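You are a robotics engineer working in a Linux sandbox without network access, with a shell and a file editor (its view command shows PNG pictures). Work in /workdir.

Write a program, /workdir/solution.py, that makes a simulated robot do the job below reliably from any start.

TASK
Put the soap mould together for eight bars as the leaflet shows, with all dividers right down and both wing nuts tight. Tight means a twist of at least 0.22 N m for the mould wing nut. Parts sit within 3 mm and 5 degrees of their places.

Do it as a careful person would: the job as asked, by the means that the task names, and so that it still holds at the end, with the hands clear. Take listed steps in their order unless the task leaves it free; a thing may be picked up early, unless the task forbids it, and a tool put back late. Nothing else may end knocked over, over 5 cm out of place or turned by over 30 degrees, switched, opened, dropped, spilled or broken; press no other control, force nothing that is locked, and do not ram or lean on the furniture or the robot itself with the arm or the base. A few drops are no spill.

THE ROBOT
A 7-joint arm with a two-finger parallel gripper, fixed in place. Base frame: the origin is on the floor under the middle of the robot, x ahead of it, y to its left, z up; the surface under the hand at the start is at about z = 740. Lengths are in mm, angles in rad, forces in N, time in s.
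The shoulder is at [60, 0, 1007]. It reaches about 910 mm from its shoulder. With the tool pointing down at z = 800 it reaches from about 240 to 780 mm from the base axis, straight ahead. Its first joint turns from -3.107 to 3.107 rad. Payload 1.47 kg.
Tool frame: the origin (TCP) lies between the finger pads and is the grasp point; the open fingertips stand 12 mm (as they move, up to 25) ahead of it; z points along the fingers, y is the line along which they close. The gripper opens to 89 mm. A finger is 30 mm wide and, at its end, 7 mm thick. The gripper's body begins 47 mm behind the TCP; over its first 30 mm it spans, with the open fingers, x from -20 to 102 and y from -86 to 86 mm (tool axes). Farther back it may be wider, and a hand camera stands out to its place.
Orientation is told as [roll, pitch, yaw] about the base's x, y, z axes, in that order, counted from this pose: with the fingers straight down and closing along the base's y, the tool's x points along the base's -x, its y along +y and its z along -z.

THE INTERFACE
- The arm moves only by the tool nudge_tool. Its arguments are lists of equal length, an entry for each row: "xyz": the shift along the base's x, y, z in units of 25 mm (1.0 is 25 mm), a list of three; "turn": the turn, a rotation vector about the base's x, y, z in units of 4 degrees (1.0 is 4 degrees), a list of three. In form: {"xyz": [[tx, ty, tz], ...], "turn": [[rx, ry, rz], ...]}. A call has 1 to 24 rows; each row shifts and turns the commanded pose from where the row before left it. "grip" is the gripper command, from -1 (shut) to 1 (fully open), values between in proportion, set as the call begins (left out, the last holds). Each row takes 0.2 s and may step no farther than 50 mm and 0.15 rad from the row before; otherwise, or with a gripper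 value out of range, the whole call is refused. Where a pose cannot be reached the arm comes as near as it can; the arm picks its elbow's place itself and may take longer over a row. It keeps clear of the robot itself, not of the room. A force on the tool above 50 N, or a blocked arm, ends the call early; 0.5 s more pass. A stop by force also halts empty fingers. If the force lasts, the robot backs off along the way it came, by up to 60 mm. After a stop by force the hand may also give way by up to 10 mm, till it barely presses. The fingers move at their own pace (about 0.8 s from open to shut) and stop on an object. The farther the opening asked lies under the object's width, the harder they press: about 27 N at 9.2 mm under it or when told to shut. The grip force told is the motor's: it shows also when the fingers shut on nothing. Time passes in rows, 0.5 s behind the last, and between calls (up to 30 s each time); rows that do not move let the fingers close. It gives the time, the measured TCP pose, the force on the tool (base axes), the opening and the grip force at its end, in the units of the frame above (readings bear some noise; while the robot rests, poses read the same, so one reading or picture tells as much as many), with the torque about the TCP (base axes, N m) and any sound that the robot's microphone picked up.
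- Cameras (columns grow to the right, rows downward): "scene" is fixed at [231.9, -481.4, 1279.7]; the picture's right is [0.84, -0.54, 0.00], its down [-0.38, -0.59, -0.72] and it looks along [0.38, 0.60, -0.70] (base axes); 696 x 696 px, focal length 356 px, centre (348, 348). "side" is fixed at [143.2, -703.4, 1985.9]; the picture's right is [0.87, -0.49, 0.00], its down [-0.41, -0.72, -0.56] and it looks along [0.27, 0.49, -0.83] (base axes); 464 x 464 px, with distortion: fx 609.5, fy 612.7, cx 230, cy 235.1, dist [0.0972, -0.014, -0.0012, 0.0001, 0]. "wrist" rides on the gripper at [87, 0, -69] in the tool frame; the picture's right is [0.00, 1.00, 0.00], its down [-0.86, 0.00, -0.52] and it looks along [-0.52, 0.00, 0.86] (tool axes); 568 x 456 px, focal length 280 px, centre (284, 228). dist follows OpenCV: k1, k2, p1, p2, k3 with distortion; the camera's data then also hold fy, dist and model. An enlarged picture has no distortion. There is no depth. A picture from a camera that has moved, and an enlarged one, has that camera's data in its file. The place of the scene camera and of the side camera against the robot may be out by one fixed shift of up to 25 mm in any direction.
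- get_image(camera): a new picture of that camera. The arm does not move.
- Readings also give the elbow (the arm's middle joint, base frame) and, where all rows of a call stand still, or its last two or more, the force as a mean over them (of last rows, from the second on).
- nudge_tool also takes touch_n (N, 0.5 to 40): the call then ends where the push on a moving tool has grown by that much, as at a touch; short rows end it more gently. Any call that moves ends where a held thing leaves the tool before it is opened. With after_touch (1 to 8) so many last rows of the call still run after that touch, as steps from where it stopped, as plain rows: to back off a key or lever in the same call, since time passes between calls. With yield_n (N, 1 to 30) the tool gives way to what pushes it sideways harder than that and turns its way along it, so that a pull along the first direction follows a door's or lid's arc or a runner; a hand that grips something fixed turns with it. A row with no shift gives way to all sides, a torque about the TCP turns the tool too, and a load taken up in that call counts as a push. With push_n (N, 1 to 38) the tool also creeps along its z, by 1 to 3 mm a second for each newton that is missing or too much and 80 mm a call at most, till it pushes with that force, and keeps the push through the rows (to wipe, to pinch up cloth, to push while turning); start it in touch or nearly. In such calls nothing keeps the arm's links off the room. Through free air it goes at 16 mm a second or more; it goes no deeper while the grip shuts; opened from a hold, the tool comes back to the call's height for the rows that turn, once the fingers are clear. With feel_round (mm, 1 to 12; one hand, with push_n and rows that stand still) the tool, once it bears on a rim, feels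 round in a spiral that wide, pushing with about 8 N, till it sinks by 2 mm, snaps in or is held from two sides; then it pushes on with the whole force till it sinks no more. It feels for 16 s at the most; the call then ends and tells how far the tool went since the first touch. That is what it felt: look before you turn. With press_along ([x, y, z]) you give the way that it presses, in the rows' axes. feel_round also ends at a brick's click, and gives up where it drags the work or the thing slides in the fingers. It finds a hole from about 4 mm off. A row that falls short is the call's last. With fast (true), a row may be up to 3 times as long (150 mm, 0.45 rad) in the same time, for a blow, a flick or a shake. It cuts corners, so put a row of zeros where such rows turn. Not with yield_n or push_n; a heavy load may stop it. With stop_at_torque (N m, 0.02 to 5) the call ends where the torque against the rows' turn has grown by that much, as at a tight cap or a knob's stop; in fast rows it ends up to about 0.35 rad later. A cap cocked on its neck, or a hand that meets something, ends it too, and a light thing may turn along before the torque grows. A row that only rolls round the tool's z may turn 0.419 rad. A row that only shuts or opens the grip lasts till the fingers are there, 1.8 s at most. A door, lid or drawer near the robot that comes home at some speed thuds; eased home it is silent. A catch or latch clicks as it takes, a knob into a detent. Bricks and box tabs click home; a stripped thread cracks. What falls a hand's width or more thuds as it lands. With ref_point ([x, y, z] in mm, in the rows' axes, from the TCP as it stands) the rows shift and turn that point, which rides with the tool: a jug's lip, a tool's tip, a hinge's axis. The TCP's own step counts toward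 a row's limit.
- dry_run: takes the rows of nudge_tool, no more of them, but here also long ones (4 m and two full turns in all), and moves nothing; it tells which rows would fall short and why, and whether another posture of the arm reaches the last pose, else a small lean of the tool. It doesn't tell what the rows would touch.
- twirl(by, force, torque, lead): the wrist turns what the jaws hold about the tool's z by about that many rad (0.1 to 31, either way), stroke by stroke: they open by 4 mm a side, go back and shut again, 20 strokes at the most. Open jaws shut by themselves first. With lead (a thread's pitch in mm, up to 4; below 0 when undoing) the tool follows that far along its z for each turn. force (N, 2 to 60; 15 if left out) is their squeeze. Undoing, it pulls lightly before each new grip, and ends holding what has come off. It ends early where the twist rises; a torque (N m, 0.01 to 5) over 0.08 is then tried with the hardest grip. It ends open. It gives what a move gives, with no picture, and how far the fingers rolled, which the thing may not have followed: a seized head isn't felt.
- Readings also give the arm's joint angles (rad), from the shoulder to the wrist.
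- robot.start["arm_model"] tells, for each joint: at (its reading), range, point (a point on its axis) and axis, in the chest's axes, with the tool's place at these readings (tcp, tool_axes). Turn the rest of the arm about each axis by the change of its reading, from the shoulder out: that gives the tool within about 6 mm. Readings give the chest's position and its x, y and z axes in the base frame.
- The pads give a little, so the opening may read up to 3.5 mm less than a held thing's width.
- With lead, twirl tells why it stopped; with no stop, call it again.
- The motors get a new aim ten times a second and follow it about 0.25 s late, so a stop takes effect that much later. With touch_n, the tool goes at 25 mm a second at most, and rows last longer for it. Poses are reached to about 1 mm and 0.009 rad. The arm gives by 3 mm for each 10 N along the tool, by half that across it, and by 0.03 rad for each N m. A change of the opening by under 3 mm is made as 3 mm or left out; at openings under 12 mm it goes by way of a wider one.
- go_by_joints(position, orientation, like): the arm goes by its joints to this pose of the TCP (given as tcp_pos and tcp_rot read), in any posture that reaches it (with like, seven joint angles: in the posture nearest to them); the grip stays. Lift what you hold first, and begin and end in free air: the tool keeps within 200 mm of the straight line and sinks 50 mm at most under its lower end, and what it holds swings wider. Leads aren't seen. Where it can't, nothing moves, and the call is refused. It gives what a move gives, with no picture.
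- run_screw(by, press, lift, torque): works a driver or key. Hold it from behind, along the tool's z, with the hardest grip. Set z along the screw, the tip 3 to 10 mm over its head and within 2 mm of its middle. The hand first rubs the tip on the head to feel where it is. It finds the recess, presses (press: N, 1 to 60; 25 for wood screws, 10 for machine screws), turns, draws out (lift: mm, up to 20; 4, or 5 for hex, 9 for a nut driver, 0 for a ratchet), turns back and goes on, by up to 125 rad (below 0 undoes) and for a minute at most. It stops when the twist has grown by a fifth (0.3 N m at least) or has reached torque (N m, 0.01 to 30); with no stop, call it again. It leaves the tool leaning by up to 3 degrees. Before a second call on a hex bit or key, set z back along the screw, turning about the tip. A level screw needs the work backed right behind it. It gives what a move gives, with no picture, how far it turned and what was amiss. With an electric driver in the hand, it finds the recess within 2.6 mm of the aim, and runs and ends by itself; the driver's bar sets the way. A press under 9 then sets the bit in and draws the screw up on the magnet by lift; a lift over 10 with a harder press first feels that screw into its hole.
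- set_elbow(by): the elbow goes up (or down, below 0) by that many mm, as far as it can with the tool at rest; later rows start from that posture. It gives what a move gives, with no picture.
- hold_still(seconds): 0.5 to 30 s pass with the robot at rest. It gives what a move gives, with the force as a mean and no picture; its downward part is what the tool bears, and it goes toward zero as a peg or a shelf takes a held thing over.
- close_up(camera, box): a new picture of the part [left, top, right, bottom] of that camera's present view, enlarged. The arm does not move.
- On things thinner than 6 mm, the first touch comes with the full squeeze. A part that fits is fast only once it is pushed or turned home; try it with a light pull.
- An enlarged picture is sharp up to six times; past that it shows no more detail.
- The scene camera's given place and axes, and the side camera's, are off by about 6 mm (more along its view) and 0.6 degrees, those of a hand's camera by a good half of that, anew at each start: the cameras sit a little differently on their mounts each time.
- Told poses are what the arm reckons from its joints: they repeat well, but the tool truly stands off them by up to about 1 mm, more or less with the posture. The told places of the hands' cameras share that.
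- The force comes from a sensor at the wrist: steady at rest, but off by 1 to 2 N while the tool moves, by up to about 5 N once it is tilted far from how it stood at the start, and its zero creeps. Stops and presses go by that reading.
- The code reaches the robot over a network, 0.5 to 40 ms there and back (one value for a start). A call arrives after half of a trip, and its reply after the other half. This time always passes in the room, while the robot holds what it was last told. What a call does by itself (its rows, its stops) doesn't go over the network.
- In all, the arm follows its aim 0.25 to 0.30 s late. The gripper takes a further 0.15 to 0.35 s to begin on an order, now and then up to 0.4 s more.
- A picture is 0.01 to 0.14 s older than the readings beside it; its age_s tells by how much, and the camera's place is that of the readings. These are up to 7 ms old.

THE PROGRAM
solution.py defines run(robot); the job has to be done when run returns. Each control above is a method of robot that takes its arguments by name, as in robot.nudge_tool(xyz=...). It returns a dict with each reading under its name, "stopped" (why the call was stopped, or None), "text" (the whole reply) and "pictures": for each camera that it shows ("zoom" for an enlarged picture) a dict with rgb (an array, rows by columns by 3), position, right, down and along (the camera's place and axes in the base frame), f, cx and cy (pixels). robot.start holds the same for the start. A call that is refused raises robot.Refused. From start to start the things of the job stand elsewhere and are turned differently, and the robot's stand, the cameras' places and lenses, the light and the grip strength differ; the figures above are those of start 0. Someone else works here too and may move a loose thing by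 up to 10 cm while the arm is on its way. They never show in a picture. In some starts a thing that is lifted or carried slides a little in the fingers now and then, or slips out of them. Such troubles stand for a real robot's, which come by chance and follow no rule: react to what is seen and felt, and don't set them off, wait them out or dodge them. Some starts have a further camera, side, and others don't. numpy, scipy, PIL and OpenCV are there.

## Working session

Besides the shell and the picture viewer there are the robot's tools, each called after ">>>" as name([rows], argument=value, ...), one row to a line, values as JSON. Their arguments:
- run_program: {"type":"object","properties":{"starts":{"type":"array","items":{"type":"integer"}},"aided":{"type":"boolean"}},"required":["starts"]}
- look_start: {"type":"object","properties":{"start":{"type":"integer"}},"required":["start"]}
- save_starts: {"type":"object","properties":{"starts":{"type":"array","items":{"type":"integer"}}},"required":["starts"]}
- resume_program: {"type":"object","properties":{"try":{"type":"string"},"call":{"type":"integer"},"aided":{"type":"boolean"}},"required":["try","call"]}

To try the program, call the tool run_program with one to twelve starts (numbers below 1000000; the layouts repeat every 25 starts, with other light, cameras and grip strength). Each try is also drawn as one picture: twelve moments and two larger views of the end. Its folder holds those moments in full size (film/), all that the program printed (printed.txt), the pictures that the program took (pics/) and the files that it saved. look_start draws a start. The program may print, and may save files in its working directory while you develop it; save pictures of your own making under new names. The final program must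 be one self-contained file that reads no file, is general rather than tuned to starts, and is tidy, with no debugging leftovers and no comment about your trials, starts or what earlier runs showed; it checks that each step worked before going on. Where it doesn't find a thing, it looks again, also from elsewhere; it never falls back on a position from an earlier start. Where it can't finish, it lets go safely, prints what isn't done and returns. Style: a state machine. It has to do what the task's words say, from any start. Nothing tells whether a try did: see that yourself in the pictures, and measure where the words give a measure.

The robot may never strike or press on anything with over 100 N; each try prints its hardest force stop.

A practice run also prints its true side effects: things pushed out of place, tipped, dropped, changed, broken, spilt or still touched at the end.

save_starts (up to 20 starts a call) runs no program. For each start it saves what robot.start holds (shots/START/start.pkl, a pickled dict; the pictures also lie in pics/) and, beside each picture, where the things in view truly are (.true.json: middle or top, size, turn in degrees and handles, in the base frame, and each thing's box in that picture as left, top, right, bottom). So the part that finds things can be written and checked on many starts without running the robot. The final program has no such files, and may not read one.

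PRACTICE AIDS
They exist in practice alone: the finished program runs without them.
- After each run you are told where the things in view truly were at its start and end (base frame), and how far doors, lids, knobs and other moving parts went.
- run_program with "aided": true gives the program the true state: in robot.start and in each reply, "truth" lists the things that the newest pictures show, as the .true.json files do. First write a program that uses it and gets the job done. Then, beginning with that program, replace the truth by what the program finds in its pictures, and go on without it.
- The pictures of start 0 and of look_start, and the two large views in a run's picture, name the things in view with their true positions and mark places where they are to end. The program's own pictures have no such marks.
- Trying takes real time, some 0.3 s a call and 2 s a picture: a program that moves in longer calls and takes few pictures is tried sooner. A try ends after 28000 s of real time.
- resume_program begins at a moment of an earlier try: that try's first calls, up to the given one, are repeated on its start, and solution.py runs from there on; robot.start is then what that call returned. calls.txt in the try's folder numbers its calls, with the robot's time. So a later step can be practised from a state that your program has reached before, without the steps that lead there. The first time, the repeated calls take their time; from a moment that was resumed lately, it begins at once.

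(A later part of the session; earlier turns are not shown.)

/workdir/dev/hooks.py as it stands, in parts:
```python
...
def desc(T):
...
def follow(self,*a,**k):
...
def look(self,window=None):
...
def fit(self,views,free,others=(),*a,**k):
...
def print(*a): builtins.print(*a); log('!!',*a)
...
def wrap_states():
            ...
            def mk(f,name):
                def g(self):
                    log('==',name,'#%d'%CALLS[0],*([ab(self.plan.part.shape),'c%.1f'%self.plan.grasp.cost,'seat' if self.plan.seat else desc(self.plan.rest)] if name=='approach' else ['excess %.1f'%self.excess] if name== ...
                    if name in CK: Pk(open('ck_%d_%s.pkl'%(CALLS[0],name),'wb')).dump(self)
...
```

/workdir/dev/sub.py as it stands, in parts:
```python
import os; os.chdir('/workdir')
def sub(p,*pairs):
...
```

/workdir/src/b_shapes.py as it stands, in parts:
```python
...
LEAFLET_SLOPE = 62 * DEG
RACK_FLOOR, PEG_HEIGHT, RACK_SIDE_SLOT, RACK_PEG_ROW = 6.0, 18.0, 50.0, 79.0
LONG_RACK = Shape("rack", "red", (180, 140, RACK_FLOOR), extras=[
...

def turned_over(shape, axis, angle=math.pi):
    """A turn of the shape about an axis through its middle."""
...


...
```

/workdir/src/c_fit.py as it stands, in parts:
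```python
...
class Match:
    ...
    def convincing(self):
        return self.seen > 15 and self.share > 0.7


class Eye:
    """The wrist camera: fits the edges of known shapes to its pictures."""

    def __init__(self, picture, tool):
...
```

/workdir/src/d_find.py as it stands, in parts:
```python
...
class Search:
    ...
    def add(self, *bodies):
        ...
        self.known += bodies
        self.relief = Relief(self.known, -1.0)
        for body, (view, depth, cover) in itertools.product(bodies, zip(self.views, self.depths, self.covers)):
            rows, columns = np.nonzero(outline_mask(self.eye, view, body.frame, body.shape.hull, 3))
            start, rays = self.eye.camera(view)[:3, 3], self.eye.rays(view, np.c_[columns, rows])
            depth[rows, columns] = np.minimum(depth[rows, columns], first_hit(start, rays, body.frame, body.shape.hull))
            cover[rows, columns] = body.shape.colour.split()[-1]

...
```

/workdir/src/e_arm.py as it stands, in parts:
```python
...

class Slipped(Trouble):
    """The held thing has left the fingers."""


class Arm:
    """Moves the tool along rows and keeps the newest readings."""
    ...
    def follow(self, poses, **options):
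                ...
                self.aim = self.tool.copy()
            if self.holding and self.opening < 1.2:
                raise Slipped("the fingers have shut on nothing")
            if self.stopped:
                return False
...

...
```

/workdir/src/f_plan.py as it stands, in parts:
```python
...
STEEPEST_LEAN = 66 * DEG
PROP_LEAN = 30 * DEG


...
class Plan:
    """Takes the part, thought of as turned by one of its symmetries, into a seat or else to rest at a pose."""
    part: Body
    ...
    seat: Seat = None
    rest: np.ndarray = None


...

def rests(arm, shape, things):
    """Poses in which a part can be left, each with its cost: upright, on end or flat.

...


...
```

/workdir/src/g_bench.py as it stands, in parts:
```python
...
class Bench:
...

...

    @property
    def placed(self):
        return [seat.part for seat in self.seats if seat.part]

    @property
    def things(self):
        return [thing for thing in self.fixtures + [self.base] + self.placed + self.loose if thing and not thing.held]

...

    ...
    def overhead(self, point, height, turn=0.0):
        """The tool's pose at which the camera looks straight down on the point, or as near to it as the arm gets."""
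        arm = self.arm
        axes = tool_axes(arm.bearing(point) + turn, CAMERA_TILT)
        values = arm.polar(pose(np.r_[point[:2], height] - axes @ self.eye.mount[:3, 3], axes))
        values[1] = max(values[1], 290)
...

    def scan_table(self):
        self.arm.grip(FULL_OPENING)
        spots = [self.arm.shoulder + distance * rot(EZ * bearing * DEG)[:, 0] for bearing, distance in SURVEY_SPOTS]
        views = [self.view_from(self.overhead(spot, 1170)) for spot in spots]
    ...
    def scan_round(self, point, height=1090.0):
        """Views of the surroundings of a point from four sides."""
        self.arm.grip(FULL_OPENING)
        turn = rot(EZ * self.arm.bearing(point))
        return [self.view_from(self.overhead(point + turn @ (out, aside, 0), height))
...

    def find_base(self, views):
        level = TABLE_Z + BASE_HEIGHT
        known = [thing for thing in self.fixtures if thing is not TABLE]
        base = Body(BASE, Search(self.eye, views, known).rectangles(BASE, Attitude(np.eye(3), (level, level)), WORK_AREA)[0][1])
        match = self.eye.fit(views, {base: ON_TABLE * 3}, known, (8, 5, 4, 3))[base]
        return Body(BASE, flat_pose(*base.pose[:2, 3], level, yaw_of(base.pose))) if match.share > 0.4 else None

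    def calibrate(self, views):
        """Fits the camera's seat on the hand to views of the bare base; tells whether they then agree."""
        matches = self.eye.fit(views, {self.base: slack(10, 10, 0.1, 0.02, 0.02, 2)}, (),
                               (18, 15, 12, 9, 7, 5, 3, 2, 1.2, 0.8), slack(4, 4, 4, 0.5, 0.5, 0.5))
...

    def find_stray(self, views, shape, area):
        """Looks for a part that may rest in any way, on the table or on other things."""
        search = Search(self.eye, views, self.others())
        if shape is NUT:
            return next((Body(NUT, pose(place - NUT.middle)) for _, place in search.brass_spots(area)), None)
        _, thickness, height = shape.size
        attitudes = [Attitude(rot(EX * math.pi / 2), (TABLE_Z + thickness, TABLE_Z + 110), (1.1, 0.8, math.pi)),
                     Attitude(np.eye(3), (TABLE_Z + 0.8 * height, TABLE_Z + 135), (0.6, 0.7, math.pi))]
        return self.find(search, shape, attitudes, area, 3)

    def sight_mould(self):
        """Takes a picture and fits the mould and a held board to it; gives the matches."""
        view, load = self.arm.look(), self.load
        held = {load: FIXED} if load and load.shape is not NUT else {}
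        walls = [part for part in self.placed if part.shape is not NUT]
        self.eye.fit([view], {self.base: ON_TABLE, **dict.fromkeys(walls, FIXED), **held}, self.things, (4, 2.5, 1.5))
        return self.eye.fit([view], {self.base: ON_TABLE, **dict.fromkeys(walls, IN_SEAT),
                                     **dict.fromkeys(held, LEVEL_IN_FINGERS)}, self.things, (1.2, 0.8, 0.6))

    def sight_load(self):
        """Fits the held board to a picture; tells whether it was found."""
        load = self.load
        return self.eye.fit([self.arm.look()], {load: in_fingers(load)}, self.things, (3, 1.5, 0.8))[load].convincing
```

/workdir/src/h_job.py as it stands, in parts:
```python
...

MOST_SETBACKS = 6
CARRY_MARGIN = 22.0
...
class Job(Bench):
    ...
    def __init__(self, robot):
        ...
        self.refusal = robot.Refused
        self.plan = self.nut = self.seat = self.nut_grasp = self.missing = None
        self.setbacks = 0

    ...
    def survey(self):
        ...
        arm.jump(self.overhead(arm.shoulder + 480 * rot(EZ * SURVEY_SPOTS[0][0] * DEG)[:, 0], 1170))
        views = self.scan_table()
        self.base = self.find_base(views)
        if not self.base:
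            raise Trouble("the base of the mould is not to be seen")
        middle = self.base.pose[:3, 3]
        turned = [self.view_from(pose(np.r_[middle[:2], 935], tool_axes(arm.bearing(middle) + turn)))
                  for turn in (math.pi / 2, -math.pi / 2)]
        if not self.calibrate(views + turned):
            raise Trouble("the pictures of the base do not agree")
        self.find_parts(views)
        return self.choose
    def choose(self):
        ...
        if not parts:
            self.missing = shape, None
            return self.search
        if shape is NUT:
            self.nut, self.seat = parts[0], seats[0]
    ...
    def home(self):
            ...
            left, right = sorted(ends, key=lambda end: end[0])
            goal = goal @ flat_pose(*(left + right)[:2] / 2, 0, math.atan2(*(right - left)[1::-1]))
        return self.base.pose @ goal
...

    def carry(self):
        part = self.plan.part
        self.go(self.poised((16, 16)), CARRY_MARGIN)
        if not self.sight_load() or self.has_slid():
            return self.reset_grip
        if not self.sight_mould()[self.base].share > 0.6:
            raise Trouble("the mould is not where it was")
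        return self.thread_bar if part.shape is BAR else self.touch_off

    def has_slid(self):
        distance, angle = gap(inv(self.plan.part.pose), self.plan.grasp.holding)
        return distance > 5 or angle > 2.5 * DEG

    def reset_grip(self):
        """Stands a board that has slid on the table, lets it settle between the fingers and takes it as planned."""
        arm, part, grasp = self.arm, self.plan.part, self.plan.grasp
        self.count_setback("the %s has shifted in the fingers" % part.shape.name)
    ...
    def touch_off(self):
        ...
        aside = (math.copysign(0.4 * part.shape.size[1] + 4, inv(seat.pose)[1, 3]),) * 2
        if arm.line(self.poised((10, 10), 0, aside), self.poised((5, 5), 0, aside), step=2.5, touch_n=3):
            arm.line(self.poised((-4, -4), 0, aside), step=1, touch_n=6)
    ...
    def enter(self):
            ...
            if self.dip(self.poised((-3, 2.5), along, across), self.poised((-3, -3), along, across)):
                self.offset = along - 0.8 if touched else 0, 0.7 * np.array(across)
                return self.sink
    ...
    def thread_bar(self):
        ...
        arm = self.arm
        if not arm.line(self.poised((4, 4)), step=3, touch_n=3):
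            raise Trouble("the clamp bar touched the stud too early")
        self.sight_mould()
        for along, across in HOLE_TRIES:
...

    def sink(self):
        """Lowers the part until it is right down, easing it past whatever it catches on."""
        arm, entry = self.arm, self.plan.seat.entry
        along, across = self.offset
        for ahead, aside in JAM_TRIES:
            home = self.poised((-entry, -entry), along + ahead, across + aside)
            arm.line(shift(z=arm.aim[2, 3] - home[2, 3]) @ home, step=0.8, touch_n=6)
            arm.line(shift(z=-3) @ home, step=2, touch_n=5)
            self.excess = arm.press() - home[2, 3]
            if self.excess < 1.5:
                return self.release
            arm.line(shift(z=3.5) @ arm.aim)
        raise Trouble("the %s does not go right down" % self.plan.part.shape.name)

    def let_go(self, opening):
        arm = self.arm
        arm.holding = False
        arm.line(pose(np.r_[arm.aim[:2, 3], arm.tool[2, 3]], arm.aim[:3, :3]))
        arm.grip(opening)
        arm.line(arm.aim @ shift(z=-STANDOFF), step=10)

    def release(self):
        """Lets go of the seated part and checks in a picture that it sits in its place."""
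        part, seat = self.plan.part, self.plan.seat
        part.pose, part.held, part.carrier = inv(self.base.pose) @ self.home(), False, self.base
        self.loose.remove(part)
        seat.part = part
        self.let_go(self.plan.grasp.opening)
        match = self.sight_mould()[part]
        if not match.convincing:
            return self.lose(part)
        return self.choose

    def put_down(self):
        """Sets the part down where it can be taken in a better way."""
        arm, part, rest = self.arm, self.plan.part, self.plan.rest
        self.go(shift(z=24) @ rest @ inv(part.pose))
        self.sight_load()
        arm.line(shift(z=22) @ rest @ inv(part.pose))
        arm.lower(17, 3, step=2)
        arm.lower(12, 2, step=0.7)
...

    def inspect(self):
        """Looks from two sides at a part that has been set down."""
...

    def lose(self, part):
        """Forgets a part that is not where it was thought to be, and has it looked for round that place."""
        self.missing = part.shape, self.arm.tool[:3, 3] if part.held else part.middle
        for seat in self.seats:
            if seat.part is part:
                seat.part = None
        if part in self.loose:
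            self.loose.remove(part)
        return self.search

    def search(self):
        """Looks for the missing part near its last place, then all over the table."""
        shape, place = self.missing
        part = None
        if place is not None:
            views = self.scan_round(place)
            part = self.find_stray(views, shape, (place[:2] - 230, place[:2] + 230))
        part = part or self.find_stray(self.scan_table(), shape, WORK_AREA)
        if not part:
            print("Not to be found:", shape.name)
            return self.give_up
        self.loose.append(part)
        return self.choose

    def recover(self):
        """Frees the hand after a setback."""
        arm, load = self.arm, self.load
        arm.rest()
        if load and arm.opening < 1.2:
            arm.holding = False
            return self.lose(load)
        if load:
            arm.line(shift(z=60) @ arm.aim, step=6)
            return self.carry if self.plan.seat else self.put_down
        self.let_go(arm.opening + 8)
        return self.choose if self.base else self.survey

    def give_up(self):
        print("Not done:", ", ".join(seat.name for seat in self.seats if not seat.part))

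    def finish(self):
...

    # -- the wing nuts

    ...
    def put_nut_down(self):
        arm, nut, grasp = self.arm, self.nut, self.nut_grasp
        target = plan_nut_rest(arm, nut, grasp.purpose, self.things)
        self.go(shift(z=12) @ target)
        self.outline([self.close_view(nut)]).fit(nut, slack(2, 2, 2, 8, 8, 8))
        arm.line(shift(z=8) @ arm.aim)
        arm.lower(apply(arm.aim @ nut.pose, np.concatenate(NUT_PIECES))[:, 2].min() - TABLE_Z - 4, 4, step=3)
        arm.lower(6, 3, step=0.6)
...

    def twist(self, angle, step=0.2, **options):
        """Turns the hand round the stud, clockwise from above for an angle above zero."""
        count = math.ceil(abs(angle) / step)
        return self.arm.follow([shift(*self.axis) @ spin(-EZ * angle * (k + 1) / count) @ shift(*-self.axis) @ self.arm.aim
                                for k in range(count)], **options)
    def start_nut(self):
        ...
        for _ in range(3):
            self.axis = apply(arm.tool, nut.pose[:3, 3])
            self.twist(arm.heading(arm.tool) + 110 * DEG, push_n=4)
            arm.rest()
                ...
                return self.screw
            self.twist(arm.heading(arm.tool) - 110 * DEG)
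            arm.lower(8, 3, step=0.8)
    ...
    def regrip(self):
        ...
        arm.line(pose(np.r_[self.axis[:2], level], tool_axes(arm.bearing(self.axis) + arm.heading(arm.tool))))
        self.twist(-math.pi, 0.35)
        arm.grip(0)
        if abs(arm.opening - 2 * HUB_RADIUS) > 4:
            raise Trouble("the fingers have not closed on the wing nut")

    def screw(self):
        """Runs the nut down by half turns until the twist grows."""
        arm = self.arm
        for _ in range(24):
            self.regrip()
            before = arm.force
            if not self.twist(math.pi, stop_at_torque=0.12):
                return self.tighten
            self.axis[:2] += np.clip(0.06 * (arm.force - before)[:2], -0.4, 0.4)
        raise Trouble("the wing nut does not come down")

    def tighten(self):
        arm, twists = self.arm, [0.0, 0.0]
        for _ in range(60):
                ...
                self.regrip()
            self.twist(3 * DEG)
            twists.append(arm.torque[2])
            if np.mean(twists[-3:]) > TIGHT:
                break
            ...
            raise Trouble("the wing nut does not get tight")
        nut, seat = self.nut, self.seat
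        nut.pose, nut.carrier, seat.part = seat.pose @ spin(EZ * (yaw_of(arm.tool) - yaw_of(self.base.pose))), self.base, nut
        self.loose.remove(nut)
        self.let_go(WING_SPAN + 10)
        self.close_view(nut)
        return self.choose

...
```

```bash
cd /workdir && cp -r src src_bak1 && python3 - <<'EOF'
exec(open('dev/sub.py').read())
# ---- shapes: racks
cut('src/b_shapes.py','RACK_FLOOR, PEG_HEIGHT','def turned_over','''RACK_FLOOR, PEG_HEIGHT = 6.0, 16.0
LONG_RACK = Shape("rack", "red", (180, 140, RACK_FLOOR), extras=[
    box(x - 7.5, x + 7.5, -70, 70, 0, PEG_HEIGHT) for x in (-79, 79)])
SHORT_RACK = Shape("rack", "red", (100, 212, RACK_FLOOR), extras=[
    box(x - 7.5, x + 7.5, -106, 106, 0, PEG_HEIGHT) for x in (-40, 40)])
WIDE_SLOTS = {LONG_RACK: (77.0, 50.0, 15.0), SHORT_RACK: (38.0, 88.0, 12.8)}  # x, y and width
DIVIDERS = (LONG_DIVIDER, CROSS_DIVIDER)


''')
# ---- arm
sub('src/e_arm.py','''            if self.holding and self.opening < 1.2:
                raise Slipped("the fingers have shut on nothing")
''','''            if self.holding and (self.opening < 1.2 or "left the tool" in (self.stopped or "")):
                self.holding = False
                raise Trouble("the part has left the fingers")
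''','''class Slipped(Trouble):
    """The held thing has left the fingers."""


''','')
# ---- plan
sub('src/f_plan.py','PROP_LEAN = 30 * DEG\n','',
'''    """Takes the part, thought of as turned by one of its symmetries, into a seat or else to rest at a pose."""''',
'''    """Takes the part, thought of as turned by one of its symmetries, into a seat or else through poses to rest."""''',
'    rest: np.ndarray = None','    rest: list = None')
cut('src/f_plan.py','def rests(arm','','''def propping(shape, slot, width):
    """Poses in which a divider, set on end into a wide slot, leans more and more until the pegs hold it."""
    half = shape.size[1] / 2
    most = math.atan((width - 1.65 * half) / PEG_HEIGHT)
    for lean in np.linspace(most / 2, most, 10):
        yield slot @ shift(y=PEG_HEIGHT / 2 * math.tan(lean), z=half * math.sin(lean)) @ spin(EX * lean)


def rests(arm, shape, things):
    """Ways to leave a part, each with its cost: upright, on end or flat.

    A divider is too thin to stand, so it is propped on end in a rack.
    """
    quarter, to_middle = math.pi / 2, shift(*-shape.middle)
    attitudes = [(spin(EX * side * quarter), 9) for side in (-1, 1)]
    if shape not in DIVIDERS:
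        attitudes += [(spin(EY * side * quarter), 3) for side in (-1, 1)] + [(np.eye(4), 0)]
    for (rank, spot), (attitude, cost), yaw in itertools.product(
            enumerate(free_spots(arm, things, 10)), attitudes, np.arange(8) * math.pi / 4):
        frame = flat_pose(*spot, arm.bearing(spot) + yaw) @ attitude @ to_middle
        yield cost + rank / 4, [resting(frame, shape, TABLE_Z)]
    racks = [thing for thing in things if thing.shape in WIDE_SLOTS and shape in DIVIDERS]
    for rack, row, side, lean, end, edge in itertools.product(racks, *[(-1, 1)] * 5):
        x, y, width = WIDE_SLOTS[rack.shape]
        slot = rack.pose @ flat_pose(row * x, side * y, 0, (lean + 1) * quarter)
        on_end = shift(z=shape.size[0] / 2) @ spin(EZ * (edge + 1) * quarter) @ spin(EY * end * quarter) @ to_middle
        yield 3 + (15 - width) / 2, [foot @ on_end for foot in propping(shape, slot, width)]


def plan_shifting(arm, base, part, seats, things, held=None):
    """A way to set the part down so that it can then be seated, or at least lies flat and free; None if none."""
    around, shape = [thing for thing in things if thing is not part], part.shape
    takes = [(0.0, held)] if held else [(grasp.cost + strain(arm, part.frame @ grasp.closing, 40), grasp)
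                                        for grasp in shifting_grasps(shape)]
    if not held:
        takes = [(cost + grasp.crowding(part.frame @ grasp.closing, around), grasp)
                 for cost, grasp in takes if cost < math.inf]
    takes = [take for take in sorted(takes, key=lambda take: take[0])[:40] if take[0] < math.inf]
    others = [thing for thing in around if thing is not TABLE]
    options, outlook = [], {}
    for rest_cost, rest in rests(arm, shape, around):
        ends = rest[::max(1, len(rest) - 1)]
        near = [thing for thing in others if len(rest) == 1 or thing.shape not in WIDE_SLOTS]
        if min(clearance(frame, shape.solids, near) for frame in ends) > (30 if len(rest) == 1 else 12):
            options += [(cost + rest_cost + max(strain(arm, frame @ grasp.holding, 40) for frame in ends),
                         Plan(part, np.eye(4), grasp, rest=rest)) for cost, grasp in takes]

    def surcharge(plan):
        rest, grasp = plan.rest, plan.grasp
        if outlook.get(id(rest)) == math.inf:
            return math.inf
        cost = max(grasp.crowding(frame @ grasp.holding, around) for frame in (rest[0], rest[-1]))
        if cost < math.inf and id(rest) not in outlook:
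            if abs(rest[-1][2, 1]) > 0.99:
                outlook[id(rest)] = 12.0
            else:
                outlook[id(rest)] = 0.0 if plan_seating(arm, base, [Body(shape, rest[-1])], seats, around) else math.inf
        return cost + outlook.get(id(rest), 0.0)
    return cheapest(options, surcharge)


''')
EOF
python3 - <<'EOF'
import glob,json,math
for f in sorted(glob.glob('/workdir/shots/*/pics/*scene*.true.json')):
    d=json.load(open(f)); T=d if isinstance(d,list) else d.get('things',d)
    for t in T:
        if t['name']=='soap mould base':
            x,y=t['centre'][:2]; a=math.radians(t['yaw'])
            print(f.split('/')[3],x,y,t['yaw'],[round(math.hypot(x-60+s*122*math.cos(a),y+s*122*math.sin(a))) for s in(-1,1)])
EOF
```

```text
0 529.0 79.0 -11.0 [364, 591]
1 590.0 -1.0 30.0 [429, 638]
10 457.0 117.0 -168.0 [536, 292]
11 655.0 -10.0 8.0 [475, 716]
2 586.0 31.0 -87.0 [542, 540]
3 518.0 84.0 178.0 [585, 347]
4 566.0 24.0 -175.0 [628, 385]
5 602.0 12.0 -5.0 [421, 664]
6 546.0 3.0 89.0 [498, 504]
7 395.0 27.0 -24.0 [236, 447]
8 484.0 200.0 -167.0 [589, 351]
9 446.0 84.0 4.0 [275, 516]
```

```bash
cd /workdir && python3 - <<'EOF'
exec(open('dev/sub.py').read())
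# ---- find: held things hide too
sub('src/d_find.py','''        self.relief = Relief(self.known, -1.0)
''','''        self.relief = Relief([body for body in self.known if not body.held], -1.0)
''','''            rows, columns = np.nonzero(outline_mask(self.eye, view, body.frame, body.shape.hull, 3))
''','''            frame = view.frame_of(body)
            rows, columns = np.nonzero(outline_mask(self.eye, view, frame, body.shape.hull, 3))
''','first_hit(start, rays, body.frame, body.shape.hull))','first_hit(start, rays, frame, body.shape.hull))')
sub('src/c_fit.py','''        return self.seen > 15 and self.share > 0.7
''','''        return self.seen > 15 and self.share > 0.7

    @property
    def belied(self):
        return self.seen > 40 and self.share < 0.35
''')
# ---- bench
sub('src/g_bench.py','''        """Views of the surroundings of a point from four sides."""
        self.arm.grip(FULL_OPENING)
''','''        """Views of the surroundings of a point from four sides."""
''','''    def scan_table(self):
        self.arm.grip(FULL_OPENING)
''','''    def scan_table(self):
''','''    @property
    def things(self):''','''    @property
    def boards(self):
        return [part for part in self.placed if part.shape is not NUT]

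    @property
    def things(self):''')
cut('src/g_bench.py','    def find_base(self','    def calibrate','''    def find_base(self, views):
        """The pose of the base, or None."""
        level = TABLE_Z + BASE_HEIGHT
        known = [thing for thing in self.fixtures + self.loose if thing is not TABLE]
        candidates = Search(self.eye, views, known).rectangles(BASE, Attitude(np.eye(3), (level, level)), WORK_AREA)
        base = Body(BASE, candidates[0][1])
        match = self.eye.fit(views, {base: ON_TABLE * 3}, known, (8, 5, 4, 3))[base]
        return flat_pose(*base.pose[:2, 3], level, yaw_of(base.pose)) if match.share > 0.4 else None

''')
cut('src/g_bench.py','    def find_stray(self','','''    def find_stray(self, views, shape, area):
        """Looks for a part that may rest in any way, on the table or on other things."""
        search = Search(self.eye, views, self.others())
        if shape is NUT:
            taken = [thing.middle for thing in self.things if thing.shape is NUT]
            return next((Body(NUT, pose(place - NUT.middle)) for _, place in search.brass_spots(area)
                         if all(norm((place - other)[:2]) > 18 for other in taken)), None)
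        _, thickness, height = shape.size
        attitudes = [Attitude(rot(EX * math.pi / 2), (TABLE_Z + thickness, TABLE_Z + 110), (1.1, 0.8, math.pi)),
                     Attitude(np.eye(3), (TABLE_Z + 0.8 * height, TABLE_Z + 135), (0.6, 0.7, math.pi))]
        return self.find(search, shape, attitudes, area, 3)

    def sight_mould(self, views=None):
        """Fits the mould and a held board to a new picture, or to these; gives the matches."""
        views, load = views or [self.arm.look()], self.load
        held = {load: FIXED} if load and load.shape is not NUT else {}
        before = {body: body.pose for body in [self.base, *self.boards, *held]}
        self.eye.fit(views, {self.base: ON_TABLE, **dict.fromkeys(self.boards, FIXED), **held}, self.things, (4, 2.5, 1.5))
        matches = self.eye.fit(views, {self.base: ON_TABLE, **dict.fromkeys(self.boards, IN_SEAT),
                                       **dict.fromkeys(held, LEVEL_IN_FINGERS)}, self.things, (1.2, 0.8, 0.6))
        for body, match in matches.items():
            if match.belied:
                body.pose = before[body]
        return matches

    def mould_match(self, matches):
        """The match of the base and the boards in it, taken as one."""
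        own = [matches[body] for body in [self.base] + self.boards]
        return Match(sum(match.seen for match in own), sum(match.found for match in own))

    def mould_stands(self):
        matches = self.sight_mould()
        return self.mould_match(matches).share > 0.6 and not any(matches[part].belied for part in self.boards)

    def sight_load(self):
        """Fits the held board to a picture; tells whether it was found."""
        load = self.load
        return self.eye.fit([self.arm.look()], {load: in_fingers(load)}, self.things, (3, 1.5, 0.8))[load].convincing


''')
# ---- job
sub('src/h_job.py','''        self.plan = self.nut = self.seat = self.nut_grasp = self.missing = None
''','''        self.plan = self.offset = self.scene = None
        self.nut = self.seat = self.nut_grasp = self.axis = None
''','''        views = self.scan_table()
        self.base = self.find_base(views)
        if not self.base:
            raise Trouble("the base of the mould is not to be seen")
        middle = self.base.pose[:3, 3]
''','''        views = self.scan_table()
        frame = self.find_base(views)
        if frame is None:
            raise Trouble("the base of the mould is not to be seen")
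        self.base, middle = Body(BASE, frame), frame[:3, 3]
''','''            raise Trouble("the pictures of the base do not agree")
''','''            self.base = None
            raise Trouble("the pictures of the base do not agree")
''','''        arm = self.arm
        arm.line(pose(np.r_[arm.tool[:2, 3], max''','''        arm = self.arm
        arm.grip(FULL_OPENING)
        arm.line(pose(np.r_[arm.tool[:2, 3], max''',
'''            self.missing = shape, None
            return self.search
''','''            return self.search
''',
'''            goal = goal @ flat_pose(*(left + right)[:2] / 2, 0, math.atan2(*(right - left)[1::-1]))''',
'''            goal = goal @ flat_pose(0, (left[1] + right[1]) / 2, 0, math.atan2(*(right - left)[1::-1]))''')
cut('src/h_job.py','    def carry(self):','    def has_slid','''    def carry(self):
        """Brings the part over its seat, clear of the studs, and checks both in pictures."""
        part = self.plan.part
        rise = STUD_HEIGHT + 10 - (0 if part.shape is SIDE else WALL_HEIGHT)
        self.go(self.poised((rise, rise)), CARRY_MARGIN)
        along = inv(part.pose)[0, 3]
        seen = self.sight_load()
        part.pose = part.pose @ shift(inv(part.pose)[0, 3] - along)
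        if not seen or self.has_slid():
            return self.reset_grip
        if not self.mould_stands():
            self.count_setback("the mould is not as it was")
            return self.find_mould
        return self.thread_bar if part.shape is BAR else self.touch_off

''')
sub('src/h_job.py','''        if arm.line(self.poised((10, 10), 0, aside), self.poised((5, 5), 0, aside), step=2.5, touch_n=3):''',
'''        if arm.line(self.poised((20, 20), 0, aside), self.poised((5, 5), 0, aside), step=4, touch_n=3):''',
'''                self.offset = along - 0.8 if touched else 0, 0.7 * np.array(across)''',
'''                self.offset = along - 0.8 if touched and shape is SIDE else 0, 0.7 * np.array(across)''',
'''        if not arm.line(self.poised((4, 4)), step=3, touch_n=3):
            raise Trouble("the clamp bar touched the stud too early")
''','''        if not arm.line(self.poised((4, 4)), step=4, touch_n=3):
            raise Trouble("the clamp bar touched the stud too early")
''')
cut('src/h_job.py','    def sink(self):','    def inspect(self','''    def sink(self):
        """Lowers the part until it is down or nearly so, easing it past whatever it catches on, and lets go."""
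        arm, part, entry = self.arm, self.plan.part, self.plan.seat.entry
        along, across = self.offset
        for ahead, aside in JAM_TRIES:
            home = self.poised((-entry, -entry), along + ahead, across + aside)
            arm.line(shift(z=arm.aim[2, 3] - home[2, 3]) @ home, step=0.8, touch_n=6)
            arm.line(shift(z=-3) @ home, step=2, touch_n=5)
            excess = arm.press() - home[2, 3]
            if excess < (4 if part.shape is BAR else 9):
                break
            arm.line(shift(z=3.5) @ arm.aim)
        self.settle_in(part, self.plan.seat, self.home())
        self.let_go(self.plan.grasp.opening)
        return self.choose if excess < 1.5 and self.sight_mould()[part].convincing else self.press_home

    def settle_in(self, part, seat, frame):
        part.pose, part.held, part.carrier, seat.part = inv(self.base.pose) @ frame, False, self.base, part
        self.loose.remove(part)

    def let_go(self, opening):
        arm = self.arm
        arm.holding = False
        arm.line(pose(np.r_[arm.aim[:2, 3], arm.tool[2, 3]], arm.aim[:3, :3]))
        arm.grip(opening)
        arm.line(arm.aim @ shift(z=-STANDOFF), step=10)

    def press_home(self):
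        """Presses on the part's top with the fingertips and feels whether it is right down."""
        arm, part, seat = self.arm, self.plan.part, self.plan.seat
        level, heights = apply(self.base.pose, seat.pose[:3, 3])[2], []
        arm.line(shift(z=seat.entry / 2) @ arm.aim)
        arm.grip(0)
        for share in (-0.3, 0.3):
            tool = pose(apply(part.frame, (share * part.shape.size[0], 0, 0)), arm.aim[:3, :3])
            tool = shift(*-fingertip_reach(0) * tool[:3, 2]) @ tool
            tool = shift(z=level - apply(tool, corners(finger_boxes(0)[0]))[:, 2].min()) @ tool
            if arm.spare_reach(shift(z=seat.entry) @ tool) > 3:
                arm.line(shift(z=seat.entry + 6) @ tool, step=5, touch_n=4)
                for _ in range(2):
                    arm.line(shift(z=-5) @ tool, step=2, touch_n=6)
                heights.append(arm.tool[2, 3] - tool[2, 3])
                arm.line(shift(z=seat.entry + 6) @ tool, step=10)
        if heights and max(np.abs(heights)) < 2.2 and not self.sight_mould()[part].belied:
            return self.choose
        self.count_setback("%s is not right down" % seat.name)
        self.unseat(seat)
        part.pose = shift(z=np.mean(heights or [0])) @ part.pose
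        return self.inspect

    def unseat(self, seat):
        part, seat.part = seat.part, None
        part.pose, part.carrier = part.frame, None
        self.loose.append(part)
        return part

    def put_down(self):
        """Sets the part down where it can be taken in a better way; in a slot it is then leant against the pegs."""
        arm, part, rest = self.arm, self.plan.part, self.plan.rest
        self.go(shift(z=28) @ rest[0] @ inv(part.pose))
        self.sight_load()
        for aside in (0, 3, -3, 6, -6):
            way = [shift(*aside * rest[0][:3, 1] * (1, 1, 0)) @ frame @ inv(part.pose) for frame in rest]
            arm.line(shift(z=26) @ way[0], step=3)
            if arm.line(shift(z=5) @ way[0], step=2, touch_n=2.5):
                arm.lower(12, 2, step=0.7)
            excess = arm.tool[2, 3] - way[0][2, 3]
            if len(rest) == 1 or excess < 9:
                break
            arm.line(shift(z=12) @ arm.aim, step=3)
        if len(rest) > 1:
            arm.follow([shift(z=excess + 1) @ tool for tool in way[:-2]], touch_n=2)
        part.pose, part.held = rest[-1], False
        self.let_go(self.plan.grasp.width + 14)
        return self.inspect

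''')
cut('src/h_job.py','    def lose(self','    # -- the wing nuts','''    def lose(self, part):
        """Forgets a loose part that is not where it was thought to be, and has it looked for round that place."""
        self.count_setback("a %s is not where it was" % part.shape.name)
        self.scene = self.arm.tool[:3, 3] if part.held else part.middle
        self.loose.remove(part)
        return self.search

    def take_stock(self, views):
        """Checks the known things against the views; follows a mould that has moved and forgets parts that are gone."""
        base = self.base
        matches = self.sight_mould(views)
        whole = self.mould_match(matches)
        if whole.seen > 150 and whole.share < 0.55:
            frame = self.find_base(views)
            if frame is None:
                raise Trouble("the base of the mould is not to be seen")
            base.pose = min((frame, frame @ HALF_TURN), key=lambda option: gap(option, base.pose)[1])
            matches = self.sight_mould(views)
        for seat in self.seats:
            if seat.part in matches and matches[seat.part].belied:
                seat.part = None
        for part in self.loose[:]:
            if not part.held and part.shape is not NUT:
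                trial = Body(part.shape, part.pose)
                if self.eye.fit(views, {trial: where_seen(part)}, self.others(part), (3, 1.5, 1))[trial].belied:
                    self.loose.remove(part)

    def lacking(self):
        """The shapes of the parts that are neither in the mould nor known to lie anywhere."""
        shapes = [seat.shape for seat in self.seats if not seat.part]
        for part in self.loose:
            shapes.remove(part.shape)
        return shapes

    def gather(self, views, area):
        """Takes stock and looks for every part that is lacking; one that turns up in its seat counts as placed."""
        self.take_stock(views)
        for shape in self.lacking():
            part = self.find_stray(views, shape, area)
            if part:
                self.loose.append(part)
                for seat, turn in itertools.product(self.seats, symmetries(shape)):
                    distance, angle = gap(self.base.pose @ seat.pose, part.frame @ turn)
                    if seat.shape is shape is not NUT and not seat.part and distance < 2.5 and angle < 3 * DEG:
                        self.settle_in(part, seat, part.frame @ turn)

    def search(self):
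        """Looks round the place of a setback and, if a part is still lacking, all over the table."""
        self.arm.grip(FULL_OPENING)
        place, self.scene = self.scene, None
        if place is not None:
            self.gather(self.scan_round(place), (place[:2] - 230, place[:2] + 230))
        for lean in (0, 1):
            if self.lacking():
                self.gather(self.scan_table(lean), WORK_AREA)
        if self.lacking():
            print("Not to be found:", ", ".join(shape.name for shape in self.lacking()))
            return self.give_up
        return self.choose

    def find_mould(self):
        """Looks for the mould with the part in the hand."""
        self.take_stock(self.scan_round(self.base.pose[:3, 3], 1130))
        return self.carry_nut if self.load.shape is NUT else self.carry

    def recover(self):
        """Frees the hand after a setback and picks the job up again."""
        arm, load = self.arm, self.load
        held, arm.holding = arm.holding, False
        arm.rest()
        if load and held and arm.opening > 1.2:
            arm.holding = True
            arm.line(shift(z=60) @ arm.aim, step=6)
            if load.shape is NUT:
                return self.put_nut_down
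            return self.carry if self.plan.seat else self.put_down
        self.scene = arm.tool[:3, 3]
        if load:
            self.loose.remove(load)
        self.let_go(WING_SPAN + 10 if self.axis is not None else arm.opening + 8)
        if self.axis is not None:
            return self.rejoin_nut
        return self.search if self.base else self.survey

    def give_up(self):
        """Sets down what the hand holds, takes the hand clear and tells what is not done."""
        arm = self.arm
        print("Not done:", ", ".join(seat.name for seat in self.seats if not seat.part))
        try:
            if self.load:
                spot = free_spots(arm, self.things, 1)[0]
                self.go(pose(spot + (0, 0, 200), arm.aim[:3, :3]))
                arm.lower(200, 3, step=4)
            self.let_go(WING_SPAN + 20)
        except (Trouble, self.refusal) as trouble:
            print("The hand may not be clear:", trouble)

    def finish(self):
        self.go(self.overhead(self.base.pose[:3, 3], 1100))
        self.sight_mould()

''')
sub('src/g_bench.py','''    def scan_table(self):
        spots = [self.arm.shoulder + distance * rot(EZ * bearing * DEG)[:, 0] for bearing, distance in SURVEY_SPOTS]
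''','''    def scan_table(self, mirrored=False):
        """Views of the whole table; mirrored, the near and the far viewpoints change places."""
        spots = [self.arm.shoulder + (1030 - distance if mirrored else distance) * rot(EZ * bearing * DEG)[:, 0]
                 for bearing, distance in SURVEY_SPOTS]
''')
sub('src/h_job.py','''        for lean in (0, 1):
            if self.lacking():
                self.gather(self.scan_table(lean), WORK_AREA)''','''        for mirrored in (False, True):
            if self.lacking():
                self.gather(self.scan_table(mirrored), WORK_AREA)''')
# ---- nuts
sub('src/h_job.py','''        target = plan_nut_rest(arm, nut, grasp.purpose, self.things)
''','''        target = plan_nut_rest(arm, nut, grasp.purpose, self.things)
        if target is None:
            print("There is no room to set the wing nut down")
            return self.give_up
''','''        self.sight_mould()
        self.outline([self.close_view(nut)]).fit(nut, slack(1, 0.3, 1, 1, 3, 3))
''','''        if not self.mould_stands():
            self.count_setback("the mould is not as it was")
            return self.find_mould
        self.outline([self.close_view(nut)]).fit(nut, slack(1, 0.3, 1, 1, 3, 3))
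        if nut.pose[2, 2] > -math.cos(7 * DEG):
            raise Trouble("the wing nut has tipped in the fingers")
''','''        if abs(arm.opening - 2 * HUB_RADIUS) > 4:
            raise Trouble("the fingers have not closed on the wing nut")
''','''        if abs(arm.opening - 2 * HUB_RADIUS) > 4:
            if arm.opening < HUB_RADIUS:
                self.axis = None
                self.loose.remove(self.nut)
            raise Trouble("the fingers have not closed on the wing nut")

    def rejoin_nut(self):
        """Comes back over a nut that is on its thread, with the hand turned anew."""
        arm = self.arm
        self.go(pose(self.axis + (0, 0, 60), tool_axes(arm.bearing(self.axis) - 60 * DEG - 20 * DEG * (self.setbacks % 3))))
        self.sight_mould()
        self.axis = apply(self.base.pose, self.seat.pose[:3, 3])
        return self.screw
''','''        arm, twists = self.arm, [0.0, 0.0]''','''        arm, twists = self.arm, [0.0] * 3''','twists[-3:]','twists[-4:]',
'''        nut, seat = self.nut, self.seat
        nut.pose, nut.carrier, seat.part = seat.pose @ spin(EZ * (yaw_of(arm.tool) - yaw_of(self.base.pose))), self.base, nut
        self.loose.remove(nut)
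        self.let_go(WING_SPAN + 10)
        self.close_view(nut)
''','''        self.settle_in(self.nut, self.seat, flat_pose(*apply(self.base.pose, self.seat.pose[:3, 3]), yaw_of(arm.tool)))
        self.axis = None
        self.let_go(WING_SPAN + 10)
''','''            self.axis = apply(arm.tool, nut.pose[:3, 3])
            self.twist(arm.heading(arm.tool) + 110 * DEG, push_n=4)''','''            axis = apply(arm.tool, nut.pose[:3, 3])
            self.twist(axis, arm.heading(arm.tool) + 110 * DEG, push_n=4)''',
'self.twist(arm.heading(arm.tool) - 110 * DEG)','self.twist(axis, arm.heading(arm.tool) - 110 * DEG)',
'self.twist(-math.pi, 0.35)','self.twist(self.axis, -math.pi, 0.35)','self.twist(math.pi, stop','self.twist(self.axis, math.pi, stop',
'self.twist(3 * DEG)','self.twist(self.axis, 3 * DEG)','def twist(self, angle,','def twist(self, axis, angle,',
'''[shift(*self.axis) @ spin(-EZ * angle * (k + 1) / count) @ shift(*-self.axis) @ self.arm.aim''','''[shift(*axis) @ spin(-EZ * angle * (k + 1) / count) @ shift(*-axis) @ self.arm.aim''',
'MOST_SETBACKS = 6','MOST_SETBACKS = 12')
sub('dev/hooks.py',"""'seat' if self.plan.seat else desc(self.plan.rest)] if name=='approach' else ['excess %.1f'%self.excess] if name=='release' else []))""","""'seat' if self.plan.seat else desc(self.plan.rest[-1])] if name=='approach' else []))""")
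EOF
grep -n "def rejoin_nut" -A8 src/h_job.py; ./mk dev/x0.py
```

```text
532:    def rejoin_nut(self):
533-        """Comes back over a nut that is on its thread, with the hand turned anew."""
534-        arm = self.arm
535-        self.go(pose(self.axis + (0, 0, 60), tool_axes(arm.bearing(self.axis) - 60 * DEG - 20 * DEG * (self.setbacks % 3))))
536-        self.sight_mould()
537-        self.axis = apply(self.base.pose, self.seat.pose[:3, 3])
538-        return self.screw
539-
540-    def screw(self):
```

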